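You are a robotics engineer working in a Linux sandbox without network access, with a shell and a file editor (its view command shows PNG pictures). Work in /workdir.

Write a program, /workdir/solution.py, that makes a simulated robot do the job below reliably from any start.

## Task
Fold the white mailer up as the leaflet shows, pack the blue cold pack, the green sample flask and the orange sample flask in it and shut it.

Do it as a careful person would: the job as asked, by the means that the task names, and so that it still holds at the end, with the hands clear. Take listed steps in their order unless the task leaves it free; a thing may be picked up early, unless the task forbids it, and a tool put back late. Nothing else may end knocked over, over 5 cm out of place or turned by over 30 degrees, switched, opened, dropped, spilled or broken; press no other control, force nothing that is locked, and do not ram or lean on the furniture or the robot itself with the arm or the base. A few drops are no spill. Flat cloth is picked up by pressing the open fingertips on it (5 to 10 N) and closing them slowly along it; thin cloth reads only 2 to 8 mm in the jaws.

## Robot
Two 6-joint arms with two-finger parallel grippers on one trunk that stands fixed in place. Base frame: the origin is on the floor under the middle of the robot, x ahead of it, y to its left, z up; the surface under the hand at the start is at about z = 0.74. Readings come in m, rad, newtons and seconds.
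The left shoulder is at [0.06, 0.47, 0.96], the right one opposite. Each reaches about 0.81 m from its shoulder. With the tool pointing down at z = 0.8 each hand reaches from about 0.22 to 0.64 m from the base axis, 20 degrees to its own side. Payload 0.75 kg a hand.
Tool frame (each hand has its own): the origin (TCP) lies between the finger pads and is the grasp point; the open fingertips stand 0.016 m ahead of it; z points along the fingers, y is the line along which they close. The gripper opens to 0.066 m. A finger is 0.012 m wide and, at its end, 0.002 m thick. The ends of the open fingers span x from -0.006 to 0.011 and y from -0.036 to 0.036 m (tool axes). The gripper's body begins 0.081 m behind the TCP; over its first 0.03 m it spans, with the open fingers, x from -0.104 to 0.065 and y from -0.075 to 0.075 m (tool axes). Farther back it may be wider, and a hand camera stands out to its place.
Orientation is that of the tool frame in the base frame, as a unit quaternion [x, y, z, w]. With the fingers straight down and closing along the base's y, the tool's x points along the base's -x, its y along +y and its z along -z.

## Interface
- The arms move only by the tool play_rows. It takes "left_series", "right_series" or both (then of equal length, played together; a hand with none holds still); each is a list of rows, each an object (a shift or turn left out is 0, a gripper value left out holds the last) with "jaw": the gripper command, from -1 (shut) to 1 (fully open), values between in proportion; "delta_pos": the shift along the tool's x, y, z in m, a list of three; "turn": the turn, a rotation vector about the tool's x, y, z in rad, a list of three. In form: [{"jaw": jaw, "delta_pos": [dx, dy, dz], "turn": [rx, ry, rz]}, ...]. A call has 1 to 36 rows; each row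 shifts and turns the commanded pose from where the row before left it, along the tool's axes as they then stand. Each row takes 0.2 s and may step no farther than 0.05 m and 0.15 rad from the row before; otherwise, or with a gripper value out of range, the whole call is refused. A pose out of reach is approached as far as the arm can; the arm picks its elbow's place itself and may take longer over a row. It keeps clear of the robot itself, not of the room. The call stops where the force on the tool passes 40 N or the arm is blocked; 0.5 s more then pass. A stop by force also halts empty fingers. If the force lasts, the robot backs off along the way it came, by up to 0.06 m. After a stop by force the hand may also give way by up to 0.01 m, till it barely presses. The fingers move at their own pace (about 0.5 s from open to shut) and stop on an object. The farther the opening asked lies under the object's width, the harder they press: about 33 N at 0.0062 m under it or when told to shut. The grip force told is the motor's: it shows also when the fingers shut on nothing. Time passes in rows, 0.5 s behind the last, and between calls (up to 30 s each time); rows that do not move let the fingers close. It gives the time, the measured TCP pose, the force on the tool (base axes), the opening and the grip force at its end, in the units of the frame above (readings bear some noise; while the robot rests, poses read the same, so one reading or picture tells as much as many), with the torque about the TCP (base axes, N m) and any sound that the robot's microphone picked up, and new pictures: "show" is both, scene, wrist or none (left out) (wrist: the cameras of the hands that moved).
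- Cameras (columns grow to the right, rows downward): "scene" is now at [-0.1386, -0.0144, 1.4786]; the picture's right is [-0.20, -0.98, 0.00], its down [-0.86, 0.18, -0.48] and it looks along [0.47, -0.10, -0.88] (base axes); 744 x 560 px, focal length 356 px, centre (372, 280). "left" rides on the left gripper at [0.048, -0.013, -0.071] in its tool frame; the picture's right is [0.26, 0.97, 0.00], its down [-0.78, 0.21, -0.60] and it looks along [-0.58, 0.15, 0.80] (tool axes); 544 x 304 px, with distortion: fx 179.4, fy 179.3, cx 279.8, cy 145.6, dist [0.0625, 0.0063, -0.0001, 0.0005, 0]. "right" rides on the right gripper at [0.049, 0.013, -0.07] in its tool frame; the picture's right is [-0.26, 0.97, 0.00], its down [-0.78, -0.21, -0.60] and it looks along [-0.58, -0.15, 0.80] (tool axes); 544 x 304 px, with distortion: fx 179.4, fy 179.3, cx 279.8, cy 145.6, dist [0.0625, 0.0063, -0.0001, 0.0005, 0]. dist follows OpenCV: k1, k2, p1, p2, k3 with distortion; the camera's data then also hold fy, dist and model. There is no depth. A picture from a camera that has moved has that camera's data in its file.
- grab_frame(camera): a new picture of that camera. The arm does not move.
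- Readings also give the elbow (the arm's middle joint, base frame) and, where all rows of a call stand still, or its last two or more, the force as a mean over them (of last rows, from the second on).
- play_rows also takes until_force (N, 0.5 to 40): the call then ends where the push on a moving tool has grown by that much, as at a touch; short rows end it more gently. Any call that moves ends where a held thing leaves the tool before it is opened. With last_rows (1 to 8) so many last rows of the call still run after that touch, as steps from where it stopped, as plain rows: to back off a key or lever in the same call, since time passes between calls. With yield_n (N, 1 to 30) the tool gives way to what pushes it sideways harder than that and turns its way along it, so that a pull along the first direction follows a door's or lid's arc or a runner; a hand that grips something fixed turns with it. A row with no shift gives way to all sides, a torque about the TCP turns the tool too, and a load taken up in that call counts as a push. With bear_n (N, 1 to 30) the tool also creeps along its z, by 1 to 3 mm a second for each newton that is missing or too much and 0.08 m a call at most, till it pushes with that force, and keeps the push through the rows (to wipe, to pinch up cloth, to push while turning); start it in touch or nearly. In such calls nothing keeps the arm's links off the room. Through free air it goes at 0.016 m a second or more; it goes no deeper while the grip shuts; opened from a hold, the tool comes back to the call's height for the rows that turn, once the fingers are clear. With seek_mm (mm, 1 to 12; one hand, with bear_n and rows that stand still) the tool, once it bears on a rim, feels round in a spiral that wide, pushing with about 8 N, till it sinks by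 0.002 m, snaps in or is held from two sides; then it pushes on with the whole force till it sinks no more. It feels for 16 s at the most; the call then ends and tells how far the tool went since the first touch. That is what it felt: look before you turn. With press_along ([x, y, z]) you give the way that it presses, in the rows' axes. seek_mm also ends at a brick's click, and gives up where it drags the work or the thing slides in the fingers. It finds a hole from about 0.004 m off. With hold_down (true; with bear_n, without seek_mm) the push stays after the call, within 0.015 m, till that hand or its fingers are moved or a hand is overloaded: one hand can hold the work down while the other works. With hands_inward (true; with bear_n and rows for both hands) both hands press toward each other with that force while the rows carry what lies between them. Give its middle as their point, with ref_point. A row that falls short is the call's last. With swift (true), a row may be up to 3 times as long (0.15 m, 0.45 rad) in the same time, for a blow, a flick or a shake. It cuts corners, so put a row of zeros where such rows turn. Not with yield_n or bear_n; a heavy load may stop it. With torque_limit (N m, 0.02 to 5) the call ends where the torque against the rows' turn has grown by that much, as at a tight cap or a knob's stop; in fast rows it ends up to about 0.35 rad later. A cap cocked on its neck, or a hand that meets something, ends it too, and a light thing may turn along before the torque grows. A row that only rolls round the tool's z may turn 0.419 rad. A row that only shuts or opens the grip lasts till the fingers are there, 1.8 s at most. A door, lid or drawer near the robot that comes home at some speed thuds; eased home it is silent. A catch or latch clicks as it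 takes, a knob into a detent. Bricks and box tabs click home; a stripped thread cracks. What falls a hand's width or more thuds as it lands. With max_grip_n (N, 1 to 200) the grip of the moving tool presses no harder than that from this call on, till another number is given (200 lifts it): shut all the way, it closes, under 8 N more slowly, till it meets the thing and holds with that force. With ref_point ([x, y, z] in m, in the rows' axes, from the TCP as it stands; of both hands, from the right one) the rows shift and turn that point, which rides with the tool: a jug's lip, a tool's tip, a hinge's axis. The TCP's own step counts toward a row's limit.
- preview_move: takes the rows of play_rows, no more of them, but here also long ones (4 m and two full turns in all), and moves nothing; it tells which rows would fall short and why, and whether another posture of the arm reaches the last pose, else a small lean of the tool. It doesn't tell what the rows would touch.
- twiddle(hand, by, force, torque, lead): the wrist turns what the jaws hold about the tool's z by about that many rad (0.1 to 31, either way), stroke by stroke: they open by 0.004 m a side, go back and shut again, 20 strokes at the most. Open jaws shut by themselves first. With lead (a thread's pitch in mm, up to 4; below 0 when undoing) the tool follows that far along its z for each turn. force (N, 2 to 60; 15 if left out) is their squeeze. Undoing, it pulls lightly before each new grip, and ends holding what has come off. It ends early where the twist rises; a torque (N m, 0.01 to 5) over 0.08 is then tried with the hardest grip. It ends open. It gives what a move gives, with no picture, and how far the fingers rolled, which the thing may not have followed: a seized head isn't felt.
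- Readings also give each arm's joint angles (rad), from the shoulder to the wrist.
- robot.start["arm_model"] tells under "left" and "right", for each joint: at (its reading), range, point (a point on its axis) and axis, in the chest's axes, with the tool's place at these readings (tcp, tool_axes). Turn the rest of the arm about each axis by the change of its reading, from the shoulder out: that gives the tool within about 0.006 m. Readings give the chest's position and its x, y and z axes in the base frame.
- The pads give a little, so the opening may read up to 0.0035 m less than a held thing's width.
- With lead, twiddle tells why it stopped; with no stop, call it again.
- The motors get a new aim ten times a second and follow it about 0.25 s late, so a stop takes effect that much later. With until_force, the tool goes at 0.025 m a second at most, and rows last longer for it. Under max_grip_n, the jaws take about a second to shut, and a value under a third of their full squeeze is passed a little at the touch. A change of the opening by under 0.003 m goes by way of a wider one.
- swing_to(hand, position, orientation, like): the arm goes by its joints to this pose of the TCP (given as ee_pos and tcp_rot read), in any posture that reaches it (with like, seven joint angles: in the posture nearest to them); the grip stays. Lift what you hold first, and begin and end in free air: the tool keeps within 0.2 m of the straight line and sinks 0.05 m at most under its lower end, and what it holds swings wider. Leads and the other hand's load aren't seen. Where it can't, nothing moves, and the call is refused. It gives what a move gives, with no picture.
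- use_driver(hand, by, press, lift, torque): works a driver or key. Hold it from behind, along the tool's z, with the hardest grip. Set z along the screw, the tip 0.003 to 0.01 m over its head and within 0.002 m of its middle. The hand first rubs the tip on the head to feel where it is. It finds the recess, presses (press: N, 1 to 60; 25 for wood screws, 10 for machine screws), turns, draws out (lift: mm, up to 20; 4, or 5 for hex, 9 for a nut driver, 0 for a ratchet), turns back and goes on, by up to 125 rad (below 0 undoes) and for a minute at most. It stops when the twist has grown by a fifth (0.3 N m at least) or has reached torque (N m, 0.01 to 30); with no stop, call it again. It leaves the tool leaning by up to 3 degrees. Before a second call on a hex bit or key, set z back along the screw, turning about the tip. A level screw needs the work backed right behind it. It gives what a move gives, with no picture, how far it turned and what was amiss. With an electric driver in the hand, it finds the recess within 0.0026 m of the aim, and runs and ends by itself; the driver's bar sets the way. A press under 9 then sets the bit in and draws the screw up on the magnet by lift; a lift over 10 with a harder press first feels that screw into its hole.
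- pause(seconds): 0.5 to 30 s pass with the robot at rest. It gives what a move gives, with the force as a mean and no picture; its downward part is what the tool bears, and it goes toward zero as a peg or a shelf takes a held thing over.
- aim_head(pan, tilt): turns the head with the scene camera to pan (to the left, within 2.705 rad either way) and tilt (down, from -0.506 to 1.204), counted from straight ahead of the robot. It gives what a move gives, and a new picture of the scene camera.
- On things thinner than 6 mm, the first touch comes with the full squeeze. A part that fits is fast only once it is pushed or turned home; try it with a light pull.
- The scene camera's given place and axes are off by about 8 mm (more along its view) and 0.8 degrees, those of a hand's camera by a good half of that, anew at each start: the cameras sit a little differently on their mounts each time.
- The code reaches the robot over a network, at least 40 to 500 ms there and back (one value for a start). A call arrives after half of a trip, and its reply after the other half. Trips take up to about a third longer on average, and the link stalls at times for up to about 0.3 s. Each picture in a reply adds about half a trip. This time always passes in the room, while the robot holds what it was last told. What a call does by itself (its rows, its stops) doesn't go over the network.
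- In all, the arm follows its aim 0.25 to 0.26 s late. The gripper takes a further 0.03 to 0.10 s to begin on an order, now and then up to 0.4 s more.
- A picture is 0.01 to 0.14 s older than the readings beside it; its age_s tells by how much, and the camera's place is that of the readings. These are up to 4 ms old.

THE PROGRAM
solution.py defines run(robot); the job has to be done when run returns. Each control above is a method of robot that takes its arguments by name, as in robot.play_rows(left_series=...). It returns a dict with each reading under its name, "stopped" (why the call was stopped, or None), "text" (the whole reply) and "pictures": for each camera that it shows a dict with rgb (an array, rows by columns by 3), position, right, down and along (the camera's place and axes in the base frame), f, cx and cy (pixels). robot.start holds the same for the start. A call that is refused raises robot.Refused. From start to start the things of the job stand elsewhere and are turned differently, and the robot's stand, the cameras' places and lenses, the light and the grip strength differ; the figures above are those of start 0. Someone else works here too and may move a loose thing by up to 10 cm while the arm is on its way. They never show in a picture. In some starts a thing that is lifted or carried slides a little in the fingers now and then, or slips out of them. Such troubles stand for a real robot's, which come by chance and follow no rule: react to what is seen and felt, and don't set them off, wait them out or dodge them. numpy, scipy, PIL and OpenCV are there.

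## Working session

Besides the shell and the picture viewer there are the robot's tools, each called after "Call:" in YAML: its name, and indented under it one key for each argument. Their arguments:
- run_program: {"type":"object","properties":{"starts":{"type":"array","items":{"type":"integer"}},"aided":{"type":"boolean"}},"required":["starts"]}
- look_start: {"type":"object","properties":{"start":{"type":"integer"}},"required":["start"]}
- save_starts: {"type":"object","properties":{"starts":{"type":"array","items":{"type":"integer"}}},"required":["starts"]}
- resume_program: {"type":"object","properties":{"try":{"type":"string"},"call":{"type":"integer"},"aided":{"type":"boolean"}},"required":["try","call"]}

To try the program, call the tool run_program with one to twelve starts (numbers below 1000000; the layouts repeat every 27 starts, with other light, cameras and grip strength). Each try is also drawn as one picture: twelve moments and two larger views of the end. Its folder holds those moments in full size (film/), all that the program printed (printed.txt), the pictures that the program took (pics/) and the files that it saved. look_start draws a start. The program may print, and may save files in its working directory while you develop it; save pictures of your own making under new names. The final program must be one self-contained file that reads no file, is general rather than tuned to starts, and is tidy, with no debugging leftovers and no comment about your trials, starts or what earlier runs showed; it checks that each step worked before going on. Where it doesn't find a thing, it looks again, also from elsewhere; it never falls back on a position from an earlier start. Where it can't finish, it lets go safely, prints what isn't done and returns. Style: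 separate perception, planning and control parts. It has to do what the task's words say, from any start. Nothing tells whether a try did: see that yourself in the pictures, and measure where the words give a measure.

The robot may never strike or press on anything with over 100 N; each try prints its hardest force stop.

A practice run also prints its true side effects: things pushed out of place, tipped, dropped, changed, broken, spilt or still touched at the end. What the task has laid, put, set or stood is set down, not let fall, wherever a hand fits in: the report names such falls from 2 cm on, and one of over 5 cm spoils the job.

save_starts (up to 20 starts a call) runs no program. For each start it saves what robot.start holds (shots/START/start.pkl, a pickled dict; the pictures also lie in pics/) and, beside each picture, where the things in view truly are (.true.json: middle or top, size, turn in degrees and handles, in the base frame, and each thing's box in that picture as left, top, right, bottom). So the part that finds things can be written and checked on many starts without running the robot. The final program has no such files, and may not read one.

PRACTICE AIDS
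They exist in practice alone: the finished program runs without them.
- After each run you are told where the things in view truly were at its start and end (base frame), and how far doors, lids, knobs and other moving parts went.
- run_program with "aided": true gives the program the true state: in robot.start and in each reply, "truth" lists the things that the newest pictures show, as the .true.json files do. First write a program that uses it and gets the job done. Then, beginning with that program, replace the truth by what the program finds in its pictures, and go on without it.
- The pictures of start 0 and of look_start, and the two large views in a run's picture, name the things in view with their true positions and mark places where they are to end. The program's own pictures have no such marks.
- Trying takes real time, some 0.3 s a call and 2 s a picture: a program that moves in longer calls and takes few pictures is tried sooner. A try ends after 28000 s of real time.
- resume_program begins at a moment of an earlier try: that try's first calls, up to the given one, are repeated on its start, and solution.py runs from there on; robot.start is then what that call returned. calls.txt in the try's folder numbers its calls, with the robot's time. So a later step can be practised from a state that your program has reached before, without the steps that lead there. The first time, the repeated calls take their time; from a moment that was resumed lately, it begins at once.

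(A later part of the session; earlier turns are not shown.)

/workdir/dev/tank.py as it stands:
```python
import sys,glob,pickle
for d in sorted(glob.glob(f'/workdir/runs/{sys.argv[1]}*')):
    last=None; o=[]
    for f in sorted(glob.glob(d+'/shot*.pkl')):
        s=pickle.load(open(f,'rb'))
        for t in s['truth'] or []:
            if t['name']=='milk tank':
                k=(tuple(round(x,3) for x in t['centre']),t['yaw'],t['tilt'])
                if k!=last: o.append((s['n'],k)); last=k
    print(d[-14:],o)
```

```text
truly, at the end (base frame, m): blue cold pack middle [0.351, -0.118, 0.751], turned -2.0 degrees; yellow cream spout middle [0.291, 0.262, 0.76], turned -55.0 degrees; white mailer left wall top middle [0.35, 0.007, 0.816], turned to 92.3 degrees (shut 90.0, open 0.0); white mailer left outer wall middle [0.35, 0.01, 0.779], turned to 89.6 degrees (shut 90.0, open 0.0); white mailer left inner wall middle [0.35, 0.003, 0.779], turned to 87.2 degrees (shut 90.0, open 0.0); milk tank middle [0.515, 0.245, 0.782], turned -90.0 degrees; orange float middle [0.325, 0.415, 0.75], turned -90.0 degrees; white mailer right wall top middle [0.346, -0.173, 0.816], turned to 90.7 degrees (shut 90.0, open 0.0); brass bowl nut middle [0.215, 0.4, 0.746], turned -180.0 degrees; white mailer right outer wall middle [0.346, -0.177, 0.779], turned to 89.6 degrees (shut 90.0, open 0.0); white mailer lid middle [0.354, -0.083, 0.814], turned to 95.5 degrees (shut 90.0, open 0.0); white mailer right inner wall middle [0.346, -0.169, 0.779], turned to 88.7 degrees (shut 90.0, open 0.0); white mailer right lid wing middle [0.353, -0.164, 0.786], turned to 93.1 degrees (shut 90.0, open 0.0); blue float chamber middle [0.47, 0.415, 0.758], turned -90.0 degrees; white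 mailer tuck flap middle [0.294, -0.082, 0.778], turned to 83.7 degrees (shut 90.0, open 0.0); white mailer front wall middle [0.285, -0.082, 0.779], turned to 84.6 degrees (shut 90.0, open 0.0)
truly, parts that move: white mailer right outer wall turns from 90 (shut) to 0 (open) degrees: -0 at the start, -0 to 90.3 on the way, 89.6 at the end; white mailer right wall top turns from 90 (shut) to 0 (open) degrees: 0 at the start, -0.2 to 96.1 on the way, 90.7 at the end; white mailer right back ear turns from 90 (shut) to 0 (open) degrees: 0 at the start, -73.6 to 152.7 on the way, 89.5 at the end; white mailer right inner wall turns from 90 (shut) to 0 (open) degrees: 0 at the start, -0.1 to 110.4 on the way, 88.7 at the end; white mailer left inner wall turns from 90 (shut) to 0 (open) degrees: 0 at the start, 0 to 110.2 on the way, 87.2 at the end; white mailer left back ear turns from 90 (shut) to 0 (open) degrees: 0 at the start, -73.6 to 138.1 on the way, 89.5 at the end; white mailer left wall top turns from 90 (shut) to 0 (open) degrees: 0 at the start, -0.2 to 98.1 on the way, 92.3 at the end; white mailer left outer wall turns from 90 (shut) to 0 (open) degrees: -0 at the start, -1 to 90.3 on the way, 89.6 at the end

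start 2016: the program ran to its end; ended at 750 s after 451 calls; force stops 0; side effects: none; picture: runs/121_start2016/film.png
truly, at the start (base frame, m): white mailer middle [0.295, -0.201, 0.741], turned -80.0 degrees; blue cold pack middle [0.383, 0.082, 0.748], turned -4.0 degrees; white mailer inside top [0.299, -0.2, 0.743], turned -80.0 degrees; green sample flask middle [0.537, 0.043, 0.749], turned -108.0 degrees; orange sample flask middle [0.467, -0.375, 0.749], turned -78.0 degrees; white mailer right back ear middle [0.41, -0.298, 0.741], turned to 0.0 degrees (shut 90.0, open 0.0); white mailer right wall top middle [0.326, -0.37, 0.741], turned to 0.0 degrees (shut 90.0, open 0.0); white mailer right outer wall middle [0.319, -0.33, 0.741], turned to -0.0 degrees (shut 90.0, open 0.0); white mailer right inner wall middle [0.333, -0.409, 0.741], turned to 0.0 degrees (shut 90.0, open 0.0); white mailer right lid wing middle [0.503, -0.275, 0.741], turned to 0.0 degrees (shut 90.0, open 0.0); white mailer left inner wall middle [0.257, 0.008, 0.741], turned to 0.0 degrees (shut 90.0, open 0.0); white mailer left wall top middle [0.265, -0.032, 0.741], turned to 0.0 degrees (shut 90.0, open 0.0); white mailer left back ear middle [0.368, -0.069, 0.741], turned to 0.0 degrees (shut 90.0, open 0.0); white mailer right front ear middle [0.222, -0.332, 0.741], turned to -0.0 degrees (shut 90.0, open 0.0); white mailer back wall middle [0.39, -0.183, 0.741], turned to -0.0 degrees (shut 90.0, open 0.0); white mailer left outer wall middle [0.272, -0.072, 0.741], turned to -0.0 degrees (shut 90.0, open 0.0)
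truly, at the end (base frame, m): white mailer middle [0.357, -0.084, 0.741], turned -90.0 degrees; green sample flask middle [0.359, -0.053, 0.752], turned 0.0 degrees; yellow cream spout middle [0.291, 0.262, 0.76], turned -55.0 degrees; white mailer left wall top middle [0.358, 0.006, 0.816], turned to 92.5 degrees (shut 90.0, open 0.0); white mailer left outer wall middle [0.358, 0.01, 0.779], turned to 89.6 degrees (shut 90.0, open 0.0); white mailer left inner wall middle [0.358, 0.003, 0.779], turned to 87.0 degrees (shut 90.0, open 0.0); milk tank middle [0.515, 0.245, 0.782], turned -90.0 degrees; white mailer right wall top middle [0.356, -0.174, 0.816], turned to 91.6 degrees (shut 90.0, open 0.0); orange float middle [0.325, 0.415, 0.75], turned -90.0 degrees; brass bowl nut middle [0.215, 0.4, 0.746], turned -180.0 degrees; white mailer lid middle [0.358, -0.084, 0.814], turned to 91.6 degrees (shut 90.0, open 0.0); white mailer right outer wall middle [0.356, -0.177, 0.779], turned to 89.6 degrees (shut 90.0, open 0.0); white mailer right inner wall middle [0.356, -0.17, 0.779], turned to 87.9 degrees (shut 90.0, open 0.0); white mailer right lid wing middle [0.359, -0.164, 0.786], turned to 94.4 degrees (shut 90.0, open 0.0); blue float chamber middle [0.47, 0.415, 0.758], turned -90.0 degrees; white mailer front wall middle [0.294, -0.083, 0.779], turned to 84.6 degrees (shut 90.0, open 0.0)
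truly, parts that move: white mailer right back ear turns from 90 (shut) to 0 (open) degrees: 0 at the start, -71.1 to 157.2 on the way, 89.5 at the end; white mailer right wall top turns from 90 (shut) to 0 (open) degrees: 0 at the start, -0.2 to 95.6 on the way, 91.6 at the end; white mailer right outer wall turns from 90 (shut) to 0 (open) degrees: -0 at the start, -1 to 90.3 on the way, 89.6 at the end; white mailer right inner wall turns from 90 (shut) to 0 (open) degrees: 0 at the start, -0.1 to 109.8 on the way, 87.9 at the end; white mailer right lid wing turns from 90 (shut) to 0 (open) degrees: 0 at the start, -8.2 to 172 on the way, 94.4 at the end; white mailer left inner wall turns from 90 (shut) to 0 (open) degrees: 0 at the start, 0 to 110 on the way, 87 at the end; white mailer left wall top turns from 90 (shut) to 0 (open) degrees: 0 at the start, -0.3 to 98 on the way, 92.5 at the end; white mailer left back ear turns from 90 (shut) to 0 (open) degrees: 0 at the start, -71.1 to 135.2 on the way, 89.5 at the end

start 2017: the program ran to its end; ended at 748 s after 453 calls; force stops 0; side effects: none; picture: runs/121_start2017/film.png
truly, at the start (base frame, m): white mailer middle [0.258, -0.173, 0.741], turned -79.0 degrees; blue cold pack middle [0.354, 0.088, 0.748], turned -25.0 degrees; white mailer inside top [0.262, -0.172, 0.743], turned -79.0 degrees; green sample flask middle [0.567, 0.027, 0.749], turned -102.0 degrees; orange sample flask middle [0.47, -0.415, 0.749], turned -99.0 degrees; white mailer left back ear middle [0.329, -0.04, 0.741], turned to 0.0 degrees (shut 90.0, open 0.0); white mailer left wall top middle [0.224, -0.004, 0.741], turned to 0.0 degrees (shut 90.0, open 0.0); white mailer left outer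 wall middle [0.232, -0.044, 0.741], turned to -0.0 degrees (shut 90.0, open 0.0); white mailer left inner wall middle [0.217, 0.035, 0.741], turned to 0.0 degrees (shut 90.0, open 0.0); white mailer left lid wing middle [0.424, -0.028, 0.741], turned to 0.0 degrees (shut 90.0, open 0.0); white mailer back wall middle [0.353, -0.154, 0.741], turned to -0.0 degrees (shut 90.0, open 0.0); white mailer right inner wall middle [0.299, -0.381, 0.741], turned to 0.0 degrees (shut 90.0, open 0.0); white mailer right back ear middle [0.374, -0.269, 0.741], turned to 0.0 degrees (shut 90.0, open 0.0); white mailer right wall top middle [0.291, -0.342, 0.741], turned to 0.0 degrees (shut 90.0, open 0.0); white mailer right lid wing middle [0.467, -0.244, 0.741], turned to 0.0 degrees (shut 90.0, open 0.0); white mailer lid middle [0.446, -0.136, 0.741], turned to -0.0 degrees (shut 90.0, open 0.0)
truly, at the end (base frame, m): white mailer middle [0.351, -0.09, 0.741], turned -93.0 degrees; green sample flask middle [0.353, -0.059, 0.752], turned -2.0 degrees; yellow cream spout middle [0.291, 0.262, 0.76], turned -55.0 degrees; white mailer left wall top middle [0.355, 0.0, 0.816], turned to 92.2 degrees (shut 90.0, open 0.0); white mailer left outer wall middle [0.355, 0.003, 0.779], turned to 89.6 degrees (shut 90.0, open 0.0); milk tank middle [0.515, 0.245, 0.782], turned -90.0 degrees; white mailer left inner wall middle [0.355, -0.004, 0.779], turned to 87.3 degrees (shut 90.0, open 0.0); white mailer right wall top middle [0.346, -0.18, 0.816], turned to 90.8 degrees (shut 90.0, open 0.0); white mailer right outer wall middle [0.346, -0.184, 0.779], turned to 89.6 degrees (shut 90.0, open 0.0); white mailer right inner wall middle [0.347, -0.177, 0.779], turned to 88.6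 degrees (shut 90.0, open 0.0); white mailer right lid wing middle [0.352, -0.171, 0.786], turned to 94.0 degrees (shut 90.0, open 0.0); orange float middle [0.325, 0.415, 0.75], turned -90.0 degrees; white mailer lid middle [0.355, -0.091, 0.814], turned to 94.1 degrees (shut 90.0, open 0.0); brass bowl nut middle [0.215, 0.4, 0.746], turned -180.0 degrees; white mailer tuck flap middle [0.296, -0.088, 0.778], turned to 85.2 degrees (shut 90.0, open 0.0); white mailer front wall middle [0.288, -0.087, 0.779], turned to 84.4 degrees (shut 90.0, open 0.0)
truly, parts that move: white mailer left back ear turns from 90 (shut) to 0 (open) degrees: 0 at the start, -72.7 to 135.2 on the way, 89.5 at the end; white mailer left wall top turns from 90 (shut) to 0 (open) degrees: 0 at the start, -0.8 to 97.9 on the way, 92.2 at the end; white mailer left outer wall turns from 90 (shut) to 0 (open) degrees: -0 at the start, -0.7 to 90.4 on the way, 89.6 at the end; white mailer left inner wall turns from 90 (shut) to 0 (open) degrees: 0 at the start, 0 to 109.9 on the way, 87.3 at the end; white mailer left lid wing turns from 90 (shut) to 0 (open) degrees: 0 at the start, -9.9 to 172 on the way, 94.4 at the end; white mailer back wall turns from 90 (shut) to 0 (open) degrees: -0 at the start, -1.1 to 161.2 on the way, 88.2 at the end; white mailer right inner wall turns from 90 (shut) to 0 (open) degrees: 0 at the start, -0.2 to 109.4 on the way, 88.6 at the end; white mailer right back ear turns from 90 (shut) to 0 (open) degrees: 0 at the start, -72.7 to 152.6 on the way, 89.5 at the end

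start 2018: the program ran to its end; ended at 768 s after 457 calls; force stops 0; side effects: none; picture: runs/121_start2018/film.png
truly, at the start (base frame, m): white mailer middle [0.276, -0.197, 0.741], turned -111.0 degrees; blue cold pack middle [0.383, 0.09, 0.748], turned 5.0 degrees; white mailer inside top [0.279, -0.199, 0.743], turned -111.0 degrees; green sample flask middle [0.517, 0.012, 0.749], turned -105.0 degrees; orange sample flask middle [0.526, -0.476, 0.749], turned -72.0 degrees; white mailer left wall top middle [0.337, -0.037, 0.741], turned to 0.0 degrees (shut 90.0, open 0.0); white mailer left inner wall middle [0.351, 0.001, 0.741], turned to 0.0 degrees (shut 90.0, open 0.0); white mailer left outer wall middle [0.322, -0.075, 0.741], turned to -0.0 degrees (shut 90.0, open 0.0); white mailer left front ear middle [0.228, -0.055, 0.741], turned to -0.0 degrees (shut 90.0, open 0.0); white mailer left back ear middle [0.406, -0.122, 0.741], turned to 0.0 degrees (shut 90.0, open 0.0); white mailer front wall middle [0.186, -0.163, 0.741], turned to -0.0 degrees (shut 90.0, open 0.0); white mailer right lid wing middle [0.416, -0.368, 0.741], turned to 0.0 degrees (shut 90.0, open 0.0); white mailer right back ear middle [0.324, -0.34, 0.741], turned to 0.0 degrees (shut 90.0, open 0.0); white mailer back wall middle [0.366, -0.231, 0.741], turned to -0.0 degrees (shut 90.0, open 0.0); white mailer lid middle [0.455, -0.265, 0.741], turned to -0.0 degrees (shut 90.0, open 0.0); white mailer left lid wing middle [0.493, -0.162, 0.741], turned to 0.0 degrees (shut 90.0, open 0.0)
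truly, at the end (base frame, m): white mailer middle [0.356, -0.085, 0.741], turned -91.0 degrees; white mailer inside top [0.36, -0.085, 0.743], turned -91.0 degrees; green sample flask middle [0.357, -0.054, 0.752], turned -1.0 degrees; yellow cream spout middle [0.291, 0.262, 0.76], turned -55.0 degrees; white mailer left wall top middle [0.358, 0.005, 0.816], turned to 91.4 degrees (shut 90.0, open 0.0); white mailer left outer wall middle [0.358, 0.009, 0.779], turned to 89.6 degrees (shut 90.0, open 0.0); milk tank middle [0.515, 0.245, 0.782], turned -90.0 degrees; white mailer left inner wall middle [0.358, 0.002, 0.779], turned to 88.0 degrees (shut 90.0, open 0.0); white mailer left back ear middle [0.39, 0.005, 0.777], turned to 89.5 degrees (shut 90.0, open 0.0); orange float middle [0.325, 0.415, 0.75], turned -90.0 degrees; white mailer right wall top middle [0.354, -0.175, 0.816], turned to 90.4 degrees (shut 90.0, open 0.0); brass bowl nut middle [0.215, 0.4, 0.746], turned 180.0 degrees; white mailer right outer wall middle [0.354, -0.178, 0.779], turned to 89.6 degrees (shut 90.0, open 0.0); white mailer lid middle [0.357, -0.085, 0.814], turned to 92.0 degrees (shut 90.0, open 0.0); white mailer right inner wall middle [0.354, -0.171, 0.78], turned to 89.0 degrees (shut 90.0, open 0.0); white mailer right lid wing middle [0.357, -0.165, 0.786], turned to 94.3 degrees (shut 90.0, open 0.0)
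truly, parts that move: white mailer left wall top turns from 90 (shut) to 0 (open) degrees: 0 at the start, -1.2 to 97.6 on the way, 91.4 at the end; white mailer left inner wall turns from 90 (shut) to 0 (open) degrees: 0 at the start, 0 to 110.2 on the way, 88 at the end; white mailer left outer wall turns from 90 (shut) to 0 (open) degrees: -0 at the start, -0.7 to 90.4 on the way, 89.6 at the end; white mailer left front ear turns from 90 (shut) to 0 (open) degrees: -0 at the start, -0 to 158 on the way, 89.5 at the end; white mailer left back ear turns from 90 (shut) to 0 (open) degrees: 0 at the start, -72.3 to 138.7 on the way, 89.5 at the end; white mailer front wall turns from 90 (shut) to 0 (open) degrees: -0 at the start, -0 to 91.8 on the way, 84.4 at the end; white mailer right lid wing turns from 90 (shut) to 0 (open) degrees: 0 at the start, 0 to 172 on the way, 94.3 at the end; white mailer right back ear turns from 90 (shut) to 0 (open) degrees: 0 at the start, -72.3 to 155 on the way, 89.5 at the end

start 2019: the program ran to its end; ended at 651 s after 446 calls; force stops 0; side effects: none; picture: runs/121_start2019/film.png
truly, at the start (base frame, m): white mailer middle [0.274, -0.229, 0.741], turned -94.0 degrees; blue cold pack middle [0.361, 0.088, 0.748], turned -22.0 degrees; white mailer inside top [0.278, -0.229, 0.743], turned -94.0 degrees; green sample flask middle [0.532, 0.008, 0.749], turned -87.0 degrees; orange sample flask middle [0.411, -0.445, 0.749], turned -103.0 degrees; white mailer left inner wall middle [0.289, -0.017, 0.741], turned to 0.0 degrees (shut 90.0, open 0.0); white mailer left wall top middle [0.286, -0.057, 0.741], turned to 0.0 degrees (shut 90.0, open 0.0); white mailer left outer wall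 middle [0.283, -0.098, 0.741], turned to -0.0 degrees (shut 90.0, open 0.0); white mailer right back ear middle [0.36, -0.352, 0.741], turned to 0.0 degrees (shut 90.0, open 0.0); white mailer left back ear middle [0.377, -0.119, 0.741], turned to 0.0 degrees (shut 90.0, open 0.0); white mailer right outer wall middle [0.264, -0.359, 0.741], turned to -0.0 degrees (shut 90.0, open 0.0); white mailer right wall top middle [0.261, -0.4, 0.741], turned to 0.0 degrees (shut 90.0, open 0.0); white mailer right inner wall middle [0.258, -0.44, 0.741], turned to 0.0 degrees (shut 90.0, open 0.0); white mailer right lid wing middle [0.456, -0.352, 0.741], turned to 0.0 degrees (shut 90.0, open 0.0); white mailer back wall middle [0.37, -0.236, 0.741], turned to -0.0 degrees (shut 90.0, open 0.0); white mailer left lid wing middle [0.472, -0.133, 0.741], turned to 0.0 degrees (shut 90.0, open 0.0)
truly, at the end (base frame, m): white mailer middle [0.356, -0.09, 0.741], turned -92.0 degrees; green sample flask middle [0.36, -0.058, 0.752], turned -3.0 degrees; yellow cream spout middle [0.291, 0.262, 0.76], turned -55.0 degrees; white mailer left wall top middle [0.359, 0.0, 0.816], turned to 92.6 degrees (shut 90.0, open 0.0); milk tank middle [0.515, 0.245, 0.782], turned -90.0 degrees; white mailer left outer wall middle [0.36, 0.004, 0.779], turned to 89.6 degrees (shut 90.0, open 0.0); white mailer left inner wall middle [0.359, -0.003, 0.779], turned to 86.9 degrees (shut 90.0, open 0.0); white mailer left back ear middle [0.391, -0.001, 0.777], turned to 89.5 degrees (shut 90.0, open 0.0); white mailer right wall top middle [0.352, -0.18, 0.816], turned to 90.4 degrees (shut 90.0, open 0.0); orange float middle [0.325, 0.415, 0.75], turned -90.0 degrees; brass bowl nut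 middle [0.215, 0.4, 0.746], turned -180.0 degrees; white mailer right outer wall middle [0.352, -0.183, 0.779], turned to 89.6 degrees (shut 90.0, open 0.0); white mailer lid middle [0.356, -0.09, 0.814], turned to 91.3 degrees (shut 90.0, open 0.0); white mailer right inner wall middle [0.353, -0.176, 0.78], turned to 89.0 degrees (shut 90.0, open 0.0); white mailer right lid wing middle [0.355, -0.17, 0.786], turned to 93.0 degrees (shut 90.0, open 0.0); blue float chamber middle [0.47, 0.415, 0.758], turned -90.0 degrees
truly, parts that move: white mailer left inner wall turns from 90 (shut) to 0 (open) degrees: 0 at the start, 0 to 110.3 on the way, 86.9 at the end; white mailer left wall top turns from 90 (shut) to 0 (open) degrees: 0 at the start, -1 to 97.8 on the way, 92.6 at the end; white mailer left outer wall turns from 90 (shut) to 0 (open) degrees: -0 at the start, -0.4 to 90.4 on the way, 89.6 at the end; white mailer right back ear turns from 90 (shut) to 0 (open) degrees: 0 at the start, -64 to 150.8 on the way, 89.5 at the end; white mailer left back ear turns from 90 (shut) to 0 (open) degrees: 0 at the start, -64 to 139 on the way, 89.5 at the end; white mailer right outer wall turns from 90 (shut) to 0 (open) degrees: -0 at the start, -0.7 to 90.3 on the way, 89.6 at the end; white mailer right wall top turns from 90 (shut) to 0 (open) degrees: 0 at the start, -0.7 to 95.6 on the way, 90.4 at the end; white mailer right inner wall turns from 90 (shut) to 0 (open) degrees: 0 at the start, -0.3 to 109.9 on the way, 89 at the end

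start 2020: the program ran to its end; ended at 752 s after 456 calls; force stops 0; side effects: none; picture: runs/121_start2020/film.png
truly, at the start (base frame, m): white mailer middle [0.264, -0.199, 0.741], turned -101.0 degrees; blue cold pack middle [0.396, 0.098, 0.748], turned -4.0 degrees; white mailer inside top [0.268, -0.2, 0.743], turned -101.0 degrees; green sample flask middle [0.589, -0.066, 0.749], turned -67.0 degrees; orange sample flask middle [0.576, -0.46, 0.749], turned -132.0 degrees; white mailer right back ear middle [0.335, -0.331, 0.741], turned to 0.0 degrees (shut 90.0, open 0.0); white mailer left inner wall middle [0.304, 0.009, 0.741], turned to 0.0 degrees (shut 90.0, open 0.0); white mailer left wall top middle [0.296, -0.03, 0.741], turned to 0.0 degrees (shut 90.0, open 0.0); white mailer right lid wing middle [0.431, -0.343, 0.741], turned to 0.0 degrees (shut 90.0, open 0.0); white mailer back wall middle [0.359, -0.217, 0.741], turned to -0.0 degrees (shut 90.0, open 0.0); white mailer left outer wall middle [0.289, -0.07, 0.741], turned to -0.0 degrees (shut 90.0, open 0.0); white mailer right outer wall middle [0.239, -0.328, 0.741], turned to -0.0 degrees (shut 90.0, open 0.0); white mailer right wall top middle [0.231, -0.368, 0.741], turned to 0.0 degrees (shut 90.0, open 0.0); white mailer lid middle [0.452, -0.235, 0.741], turned to -0.0 degrees (shut 90.0, open 0.0); white mailer left back ear middle [0.379, -0.103, 0.741], turned to 0.0 degrees (shut 90.0, open 0.0); white mailer right inner wall middle [0.224, -0.407, 0.741], turned to 0.0 degrees (shut 90.0, open 0.0)
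truly, at the end (base frame, m): white mailer middle [0.356, -0.083, 0.741], turned -93.0 degrees; blue cold pack middle [0.356, -0.118, 0.751], turned -4.0 degrees; green sample flask middle [0.354, -0.051, 0.752], turned -3.0 degrees; yellow cream spout middle [0.291, 0.262, 0.76], turned -55.0 degrees; white mailer left wall top middle [0.36, 0.008, 0.816], turned to 92.5 degrees (shut 90.0, open 0.0); white mailer left outer wall middle [0.36, 0.011, 0.779], turned to 89.6 degrees (shut 90.0, open 0.0); milk tank middle [0.515, 0.245, 0.782], turned -90.0 degrees; white mailer left inner wall middle [0.36, 0.004, 0.779], turned to 86.9 degrees (shut 90.0, open 0.0); white mailer right wall top middle [0.352, -0.173, 0.816], turned to 90.7 degrees (shut 90.0, open 0.0); orange float middle [0.325, 0.415, 0.75], turned -90.0 degrees; brass bowl nut middle [0.215, 0.4, 0.746], turned 180.0 degrees; white mailer lid middle [0.359, -0.083, 0.814], turned to 93.5 degrees (shut 90.0, open 0.0); white mailer right outer wall middle [0.351, -0.176, 0.779], turned to 89.6 degrees (shut 90.0, open 0.0); white mailer right back ear middle [0.385, -0.174, 0.778], turned to 89.5 degrees (shut 90.0, open 0.0); white mailer right inner wall middle [0.352, -0.169, 0.779], turned to 88.8 degrees (shut 90.0, open 0.0); white mailer right lid wing middle [0.357, -0.163, 0.786], turned to 94.3 degrees (shut 90.0, open 0.0)
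truly, parts that move: white mailer right back ear turns from 90 (shut) to 0 (open) degrees: 0 at the start, -70.3 to 156.5 on the way, 89.5 at the end; white mailer left inner wall turns from 90 (shut) to 0 (open) degrees: 0 at the start, 0 to 110.6 on the way, 86.9 at the end; white mailer left wall top turns from 90 (shut) to 0 (open) degrees: 0 at the start, -0.3 to 97.9 on the way, 92.5 at the end; white mailer right lid wing turns from 90 (shut) to 0 (open) degrees: 0 at the start, 0 to 172 on the way, 94.3 at the end; white mailer back wall turns from 90 (shut) to 0 (open) degrees: -0 at the start, -0.9 to 160.5 on the way, 88.8 at the end; white mailer left outer wall turns from 90 (shut) to 0 (open) degrees: -0 at the start, -0.5 to 90.4 on the way, 89.6 at the end; white mailer right outer wall turns from 90 (shut) to 0 (open) degrees: -0 at the start, -0.1 to 90.3 on the way, 89.6 at the end; white mailer right wall top turns from 90 (shut) to 0 (open) degrees: 0 at the start, -0.2 to 96.4 on the way, 90.7 at the end

start 2021: the program ran to its end; ended at 762 s after 475 calls; force stops 0; side effects: none; picture: runs/121_start2021/film.png
truly, at the start (base frame, m): white mailer middle [0.295, -0.217, 0.741], turned -101.0 degrees; blue cold pack middle [0.387, 0.08, 0.748], turned -4.0 degrees; white mailer inside top [0.298, -0.218, 0.743], turned -101.0 degrees; green sample flask middle [0.564, 0.019, 0.749], turned -99.0 degrees; orange sample flask middle [0.56, -0.441, 0.749], turned -111.0 degrees; white mailer left inner wall middle [0.335, -0.009, 0.741], turned to 0.0 degrees (shut 90.0, open 0.0); white mailer left wall top middle [0.327, -0.048, 0.741], turned to 0.0 degrees (shut 90.0, open 0.0); white mailer left outer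 wall middle [0.319, -0.088, 0.741], turned to -0.0 degrees (shut 90.0, open 0.0); white mailer left back ear middle [0.41, -0.121, 0.741], turned to 0.0 degrees (shut 90.0, open 0.0); white mailer left front ear middle [0.223, -0.085, 0.741], turned to -0.0 degrees (shut 90.0, open 0.0); white mailer right back ear middle [0.366, -0.349, 0.741], turned to 0.0 degrees (shut 90.0, open 0.0); white mailer right lid wing middle [0.461, -0.361, 0.741], turned to 0.0 degrees (shut 90.0, open 0.0); white mailer right outer wall middle [0.27, -0.346, 0.741], turned to -0.0 degrees (shut 90.0, open 0.0); white mailer right wall top middle [0.262, -0.386, 0.741], turned to 0.0 degrees (shut 90.0, open 0.0); white mailer back wall middle [0.389, -0.235, 0.741], turned to -0.0 degrees (shut 90.0, open 0.0); white mailer right inner wall middle [0.254, -0.425, 0.741], turned to 0.0 degrees (shut 90.0, open 0.0)
truly, at the end (base frame, m): white mailer middle [0.354, -0.089, 0.741], turned -91.0 degrees; green sample flask middle [0.358, -0.058, 0.752], turned 0.0 degrees; orange sample flask middle [0.36, -0.111, 0.769], turned -1.0 degrees; yellow cream spout middle [0.291, 0.262, 0.76], turned -55.0 degrees; white mailer left wall top middle [0.356, 0.001, 0.816], turned to 92.4 degrees (shut 90.0, open 0.0); white mailer left outer wall middle [0.356, 0.005, 0.779], turned to 89.6 degrees (shut 90.0, open 0.0); white mailer left inner wall middle [0.356, -0.002, 0.779], turned to 87.1 degrees (shut 90.0, open 0.0); milk tank middle [0.515, 0.245, 0.782], turned -90.0 degrees; white mailer right wall top middle [0.352, -0.179, 0.816], turned to 90.8 degrees (shut 90.0, open 0.0); orange float middle [0.325, 0.415, 0.75], turned -90.0 degrees; brass bowl nut middle [0.215, 0.4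, 0.746], turned -180.0 degrees; white mailer right outer wall middle [0.352, -0.182, 0.779], turned to 89.6 degrees (shut 90.0, open 0.0); white mailer lid middle [0.357, -0.089, 0.814], turned to 93.6 degrees (shut 90.0, open 0.0); white mailer right inner wall middle [0.352, -0.175, 0.779], turned to 88.7 degrees (shut 90.0, open 0.0); white mailer right lid wing middle [0.357, -0.169, 0.786], turned to 93.7 degrees (shut 90.0, open 0.0); blue float chamber middle [0.47, 0.415, 0.758], turned -90.0 degrees
truly, parts that move: white mailer left inner wall turns from 90 (shut) to 0 (open) degrees: 0 at the start, -0.5 to 110.2 on the way, 87.1 at the end; white mailer left wall top turns from 90 (shut) to 0 (open) degrees: 0 at the start, -0.4 to 98.1 on the way, 92.4 at the end; white mailer left outer wall turns from 90 (shut) to 0 (open) degrees: -0 at the start, -0.5 to 90.4 on the way, 89.6 at the end; white mailer left back ear turns from 90 (shut) to 0 (open) degrees: 0 at the start, -72.1 to 140.5 on the way, 89.5 at the end; white mailer left front ear turns from 90 (shut) to 0 (open) degrees: -0 at the start, -0 to 155.2 on the way, 89.5 at the end; white mailer right back ear turns from 90 (shut) to 0 (open) degrees: 0 at the start, -72.1 to 155.5 on the way, 89.5 at the end; white mailer right lid wing turns from 90 (shut) to 0 (open) degrees: 0 at the start, -7.4 to 172 on the way, 93.7 at the end; white mailer right outer wall turns from 90 (shut) to 0 (open) degrees: -0 at the start, -0.3 to 90.3 on the way, 89.6 at the end
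```

```bash
cd /workdir; for d in runs/121_*; do echo == $d; grep -E "^T|^S END" $d/log.txt | cut -c1-200; done; python3 dev/tank.py 121 | cut -c1-200
```

```text
== runs/121_start2000
T #358 TROUBLE pack>set_in>travel: a move was stopped in row 9 (right hand): the held thing left the tool; the commanded pose is now the measured one
S END ck#451 t695 real 596 (363 -83 -1.1) LFe=90 LBe=90 Lo=90 Lt=90 Li=89 Rt=89 Lw=94
== runs/121_start2003
S END ck#449 t793 real 657 (353 -84 -4.0) LFe=90 LBe=90 Lo=90 Lt=92 Li=88 Rt=90 Lw=95
== runs/121_start2012
T #388 TROUBLE pack>set_in>travel: a move was stopped in row 8 (right hand): the held thing left the tool; the commanded pose is now the measured one
S END ck#481 t789 real 663 (350 -84 -2.1) LFe=90 LBe=90 Lo=90 Lt=90 Li=89 Rt=88 Lw=94
== runs/121_start2013
T #62 TROUBLE take_handle>bring_blank>draw_along: a move was stopped in row 8 (left hand): the force on the tool passed its limit at 40 N (the readings are from after the stop); the commanded pose is 
S END ck#466 t791 real 655 (358 -86 -1.4) LFe=90 LBe=90 Lo=90 Lt=91 Li=89 Rt=89 Lw=94
== runs/121_start2014
T #55 TROUBLE take_handle>bring_blank>draw_along: a move was stopped in row 5 (left hand): the force on the tool passed its limit at 40 N (the readings are from after the stop); the commanded pose is 
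T #217 TROUBLE fold_left_wall>lock_wall>check_wall: the left wall has sprung back
T #247 TROUBLE fold_left_wall>lock_wall>check_wall: the left wall has sprung back
T #277 TROUBLE fold_left_wall>lock_wall>check_wall: the left wall has sprung back
T #307 TROUBLE fold_left_wall>lock_wall>check_wall: the left wall has sprung back
T #357 TROUBLE fold_left_wall>lock_wall>check_wall: the left wall has sprung back
T FAILED fold the left wall over its ears the left wall has sprung back
== runs/121_start2015
S END ck#433 t649 real 555 (349 -84 -1.2) LFe=90 LBe=90 Lo=90 Lt=92 Li=87 Rt=91 Lw=93
== runs/121_start2016
S END ck#450 t749 real 617 (357 -85 -0.0) LFe=90 LBe=90 Lo=90 Lt=92 Li=87 Rt=92 Lw=94
== runs/121_start2017
S END ck#452 t747 real 640 (344 -89 -2.5) LBe=90 Lo=90 Lt=92 Li=87 Ro=90 Rt=91 Ri=89 Lw=94
== runs/121_start2018
S END ck#456 t766 real 649 (351 -85 -0.9) LFe=90 LBe=90 Lo=90 Lt=91 Li=88 Rt=90 Lw=94
== runs/121_start2019
S END ck#445 t651 real 557 (353 -87 -1.1) LFe=90 LBe=90 Lo=90 Lt=93 Li=87 Rt=90 Lw=93
== runs/121_start2020
S END ck#455 t751 real 624 (349 -83 -2.9) LFe=90 LBe=90 Lo=90 Lt=92 Li=87 Rt=91 Lw=94
== runs/121_start2021
T #383 TROUBLE pack>set_in>travel: a move was stopped in row 9 (right hand): the held thing left the tool; the commanded pose is now the measured one
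S END ck#474 t761 real 622 (355 -87 -1.1) LFe=90 LBe=90 Lo=90 Lt=92 Li=87 Rt=91 Lw=94
/121_start2000 [(3, ((0.515, 0.245, 0.782), -90.0, 0))]
/121_start2003 [(3, ((0.515, 0.245, 0.782), -90.0, 0))]
/121_start2012 [(3, ((0.515, 0.245, 0.782), -90.0, 0))]
/121_start2013 [(3, ((0.515, 0.245, 0.782), -90.0, 0))]
/121_start2014 [(3, ((0.515, 0.245, 0.782), -90.0, 0))]
/121_start2015 [(3, ((0.515, 0.245, 0.782), -90.0, 0))]
/121_start2016 [(3, ((0.515, 0.245, 0.782), -90.0, 0))]
/121_start2017 [(3, ((0.515, 0.245, 0.782), -90.0, 0))]
/121_start2018 [(3, ((0.515, 0.245, 0.782), -90.0, 0))]
/121_start2019 [(3, ((0.515, 0.245, 0.782), -90.0, 0))]
/121_start2020 [(3, ((0.515, 0.245, 0.782), -90.0, 0))]
/121_start2021 [(3, ((0.515, 0.245, 0.782), -90.0, 0))]
```

```bash
cd /workdir; awk '/step 5/,/#250/' runs/121_start2014/log.txt | cut -c1-200
```

```text
S ck#154 t221 real 202 step 5: fold the left wall over its ears
 #155 fold_left_wall R3 [-62 -62 44] e[1 -4 1] F[2 3 2] w1.8 
 #156 fold_ears>travel L14 [-87 183 66] e[1 1 -2] F[2 -2 -5] w0.1 
 #157 raise_left_wall>fold_ears L5 [-88 124 27] e[0 2 -1] F[-4 10 4] w0.1 
 #158 raise_left_wall>fold_ears L9 [-17 95 25] e[-1 0 -3] F[-7 12 4] w0.1 
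 #159 raise_left_wall>fold_ears L5 [-28 57 26] e[10 5 -2] F[-5 14 5] w0.1 
 #160 raise_left_wall>fold_ears L9 [-11 160 66] e[1 -1 -2] F[8 -10 -5] w0.1 
 #161 fold_ears>travel L4 [98 174 66] e[1 3 -1] F[-10 8 4] w0.1 
 #162 raise_left_wall>fold_ears L5 [97 110 26] e[0 -1 -1] F[-12 12 5] w0.1 
 #163 raise_left_wall>fold_ears L6 [50 132 22] e[1 0 -5] F[9 -9 -7] w0.1 
 #164 raise_left_wall>fold_ears L6 [21 91 26] e[5 2 -1] F[-7 11 4] w0.1 
 #165 raise_left_wall>fold_ears L7 [21 176 64] e[2 -1 -3] F[7 -8 -5] w0.1 
  route fold_ears>travel left legs 2 lack 0 ends [40, 40] 0.0s
 #166 fold_ears>travel L14 [45 191 81] e[0 0 -1] F[-5 9 2] w0.1 
 #167 raise_left_wall>fold_ears L5 [46 129 41] e[1 -2 -1] F[-5 11 2] w0.1 
 #168 raise_left_wall>fold_ears L6 [23 89 32] e[7 2 2] F[-6 13 5] w0.1 
 #169 raise_left_wall>fold_ears L4 [33 56 27] e[-1 2 -3] F[-9 17 3] w0.1 
 #170 raise_left_wall>fold_ears L7 [18 82 88] e[3 2 -7] F[7 -15 -4] w0.1 
  route raise_left_wall>travel left legs 2 lack 0 ends [23, 40] 0.1s
 #171 raise_left_wall>travel L15 [-7 273 130] e[3 -2 0] F[8 -7 -4] w0.1 
L #172 t256 fold_left_wall>raise_left_wall>check_ears (349 -186 -1.9) err (2 -1 0.0) LFe=73/77 LBe=67/nan B=76/77 Li=7/21 mis 0.0 | RBe=-23 Lt=0
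 #173 fold_left_wall>raise_left_wall L8 [-10 272 15] e[0 -3 0] F[-4 2 5] w0.1 R8 [-68 -58 41] e[0 -4 -2] F[6 3 0] w1.8 
 #174 fold_left_wall>raise_left_wall L3 [-3 235 15] e[7 7 0] F[-8 14 8] w0.1 
 #175 fold_left_wall>raise_left_wall L2 [-4 219 35] e[6 4 -1] F[0 5 -4] w0.1 
 #176 fold_left_wall>raise_left_wall L3 [-8 187 50] e[2 2 -2] F[-4 6 -2] w0.1 
 #177 fold_left_wall>raise_left_wall L2 [-7 163 52] e[3 3 -2] F[-6 9 3] w0.1 
 #178 fold_left_wall>raise_left_wall L2 [2 148 60] e[12 7 5] F[-7 17 9] w0.1 
 #179 fold_left_wall>raise_left_wall L3 [2 126 73] e[12 3 6] F[-5 12 6] w0.1 
 #180 fold_left_wall>raise_left_wall L4 [-9 130 87] e[1 3 -8] F[1 1 1] w0.1 
 #181 fold_left_wall>raise_left_wall R3 [-60 -58 42] e[0 -4 -1] F[-6 -6 12] w1.8 
L #182 t268 fold_left_wall>raise_left_wall (351 -185 -4.4) err (3 -1 -0.9) Lo=67/68 Lt=5/2 Li=22/22 mis 0.003 | LFe=88 LBe=83 RBe=-23
 #183 raise_left_wall>slide_by_front L8 [-77 180 93] e[0 0 -2] F[6 -8 -4] w0.1 R8 [-99 -12 42] e[7 -7 -1] F[-2 -10 12] w1.8 
L #184 t270 fold_left_wall>raise_left_wall>slide_by_front (311 -127 0.0) err (3 -1 -0.5) mis 0.003 | LFe=88 LBe=83
 #185 fold_left_wall>raise_left_wall L12 [67 153 100] e[0 1 0] F[-7 5 3] w66.3 
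 #186 fold_left_wall>raise_left_wall L3 [67 111 111] e[0 1 -1] F[-6 9 2] w66.3 
 #187 fold_left_wall>raise_left_wall L3 [25 111 111] e[5 1 -1] F[7 -7 -4] w66.3 
 #188 fold_left_wall>raise_left_wall L1 [20 113 111] e[9 3 -1] F[10 -6 -5] w66.3 
 #189 fold_left_wall>raise_left_wall L5 [34 156 98] e[1 0 0] F[6 -6 -5] w66.3 
 #190 fold_left_wall>raise_left_wall L3 [1 157 91] e[1 1 -1] F[7 -6 -5] w0.0 
 #191 fold_left_wall>raise_left_wall L9 [-10 129 85] e[0 1 -1] F[-5 9 2] w0.0 
L #192 t282 fold_left_wall>raise_left_wall (307 -122 1.8) err (4 0 -0.9) B=82/82 Lo=69/70 mis 0.003 | LFe=88 LBe=86 RBe=-23
 #193 fold_left_wall R3 [-65 -64 42] e[2 -6 -1] F[6 4 0] w1.8 
 #194 fold_left_wall>roll_wall L3 [-10 109 85] e[3 1 0] F[-5 9 1] w29.9 
 #195 fold_left_wall>roll_wall L2 [-8 100 83] e[3 4 0] F[-6 14 5] w33.6 
 #196 fold_left_wall>roll_wall L1 [-5 90 79] e[5 2 3] F[-6 14 5] w31.8 
 #197 fold_left_wall>roll_wall L1 [-5 85 73] e[5 -2 7] F[-5 12 7] w24.6 
 #198 fold_left_wall>roll_wall L2 [-7 81 60] e[3 -4 6] F[-5 11 4] w22.9 
 #199 fold_left_wall>roll_wall L2 [-10 80 38] e[0 -2 2] F[-6 12 2] w30.9 
 #200 fold_left_wall>roll_wall L2 [-9 76 21] e[1 -3 3] F[-4 9 4] w38.2 
L #201 t292 fold_left_wall>roll_wall (306 -124 0.3) err (3 0 -1.0) B=81/82 mis 0.0 | RBe=-23 Lt=68
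 #202 fold_left_wall>lock_wall L1 [-10 86 18] e[0 -1 1] F[-7 16 2] w46.4 
 #203 fold_left_wall>lock_wall L4 [-8 89 17] e[2 2 0] F[0 2 3] w11.9 
 #204 fold_left_wall>lock_wall L7 [-9 92 25] e[1 5 -14] F[2 -3 -11] w8.3 
 #205 fold_left_wall>lock_wall L9 [-7 88 17] e[3 1 0] F[1 2 5] w8.4 
 #206 fold_left_wall>lock_wall L5 [-10 86 30] e[0 -1 -9] F[1 -1 -7] w17.6 
 #207 fold_left_wall>lock_wall L12 [-9 89 20] e[1 2 3] F[-3 9 8] w9.7 
 #208 fold_left_wall>lock_wall L5 [-12 86 33] e[-2 -1 -6] F[0 -1 -5] w18.6 
 #209 fold_left_wall>lock_wall L12 [-7 88 19] e[3 1 2] F[-2 5 5] w10.8 
 #210 fold_left_wall>lock_wall L7 [-9 91 25] e[1 4 -14] F[3 -4 -5] w8.3 
 #211 fold_left_wall>lock_wall L9 [-6 88 18] e[4 1 1] F[1 0 7] w8.4 
 #212 fold_left_wall>lock_wall L5 [-11 86 32] e[-1 -1 -7] F[1 -2 -6] w18.6 
 #213 fold_left_wall>lock_wall L12 [-7 88 20] e[3 1 3] F[-1 4 7] w10.0 
 #214 fold_left_wall>lock_wall L5 [-10 85 32] e[0 -2 -7] F[1 -1 -5] w18.4 
 #215 fold_left_wall>lock_wall L12 [-6 88 19] e[4 1 2] F[-2 6 7] w10.5 
 #216 fold_left_wall>lock_wall L5 [-11 86 101] e[-1 -1 -6] F[0 0 -4] w44.5 
L #217 t328 fold_left_wall>lock_wall>check_wall (301 -125 0.9) err (2 0 -0.9) Lo=50/50 Lt=92/37 Li=90/72 mis 0.0 | LFe=84 LBe=80
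T #217 TROUBLE fold_left_wall>lock_wall>check_wall: the left wall has sprung back
 #218 stand_clear>let_go L5 [-5 83 160] e[1 0 -1] F[-9 18 -3] w65.6 
 #219 rest>travel L22 [26 324 220] e[2 -1 0] F[6 -7 1] w65.6 
L #220 t335  (301 -126 1.3) err (2 -0 -0.6) F=85/87 B=81/82 Lo=47/nan Lt=64/nan Li=47/72 LFe=90/84 LBe=90/80 mis 0.0 | RBe=-23
 #221 fold_left_wall R3 [-58 -64 41] e[1 -2 -1] F[-5 0 13] w1.8 
 #222 fold_left_wall R3 [-61 -65 41] e[0 -3 -1] F[4 6 0] w1.7 
 #223 roll_wall>travel L18 [-27 129 111] e[0 0 0] F[1 0 4] w65.6 
 #224 fold_left_wall>roll_wall L1 [-27 129 110] e[0 0 -1] F[1 -1 4] w65.6 
 #225 fold_left_wall>roll_wall L5 [-25 126 62] e[2 -3 0] F[1 -1 5] w65.6 
 #226 fold_left_wall>roll_wall L5 [-21 79 60] e[0 2 -2] F[-4 10 2] w65.6 
 #227 fold_left_wall>roll_wall L3 [-14 75 52] e[0 0 -1] F[-5 11 3] w53.8 
 #228 fold_left_wall>roll_wall L2 [-10 76 44] e[0 -2 1] F[-7 12 3] w40.0 
 #229 fold_left_wall>roll_wall L2 [-8 81 36] e[2 -1 0] F[-6 15 2] w30.7 
 #230 fold_left_wall>roll_wall L2 [-9 78 18] e[1 -1 0] F[-6 16 3] w37.7 
L #231 t351 fold_left_wall>roll_wall (301 -128 1.5) err (2 0 -0.9) B=84/85 mis 0.0 | RBe=-23 Lt=53 Li=105
 #232 fold_left_wall>lock_wall L1 [-9 86 17] e[1 -1 0] F[-6 16 2] w46.0 
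 #233 fold_left_wall>lock_wall L4 [-9 89 16] e[1 2 -1] F[0 2 4] w10.6 
 #234 fold_left_wall>lock_wall L7 [-9 91 24] e[1 4 -15] F[2 0 -11] w8.4 
 #235 fold_left_wall>lock_wall L9 [-8 88 18] e[2 1 1] F[1 0 5] w8.4 
 #236 fold_left_wall>lock_wall L5 [-11 86 31] e[-1 -1 -8] F[1 -2 -6] w18.7 
 #237 fold_left_wall>lock_wall L12 [-7 87 20] e[3 0 3] F[0 1 8] w10.7 
 #238 fold_left_wall>lock_wall L7 [-8 89 25] e[2 2 -14] F[9 -19 -11] w8.5 
 #239 fold_left_wall>lock_wall L9 [-7 87 20] e[3 0 3] F[2 -2 9] w8.6 
 #240 fold_left_wall>lock_wall L5 [-10 86 32] e[0 -1 -7] F[0 -2 -6] w18.7 
 #241 fold_left_wall>lock_wall L12 [-7 87 19] e[3 0 2] F[-4 8 8] w8.6 
 #242 fold_left_wall>lock_wall L5 [-11 86 32] e[-1 -1 -7] F[0 -3 -5] w18.1 
 #243 fold_left_wall>lock_wall L12 [-8 87 32] e[2 0 15] F[-7 15 20] w8.9 
 #244 fold_left_wall>lock_wall L5 [-11 86 33] e[-1 -1 -6] F[1 -2 -5] w18.0 
 #245 fold_left_wall>lock_wall L12 [-9 87 19] e[1 0 2] F[0 5 6] w10.1 
 #246 fold_left_wall>lock_wall L5 [-11 86 101] e[-1 -1 -6] F[1 1 -4] w45.1 
L #247 t388 fold_left_wall>lock_wall>check_wall (300 -131 1.3) err (3 1 -1.2) Lo=50/50 Lt=91/37 Li=89/73 mis 0.0 | LFe=84 LBe=83
T #247 TROUBLE fold_left_wall>lock_wall>check_wall: the left wall has sprung back
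 #248 stand_clear>let_go L5 [-9 82 160] e[2 -2 -1] F[-7 18 -2] w66.0 
 #249 rest>travel L22 [27 326 220] e[0 -4 0] F[7 -8 2] w66.0 
L #250 t395  (299 -131 2.0) err (2 0 -0.5) F=86/87 B=84/85 Lo=48/nan Lt=56/nan Li=57/73 LFe=90/84 LBe=90/82 mis 0.0 | RBe=-23
```

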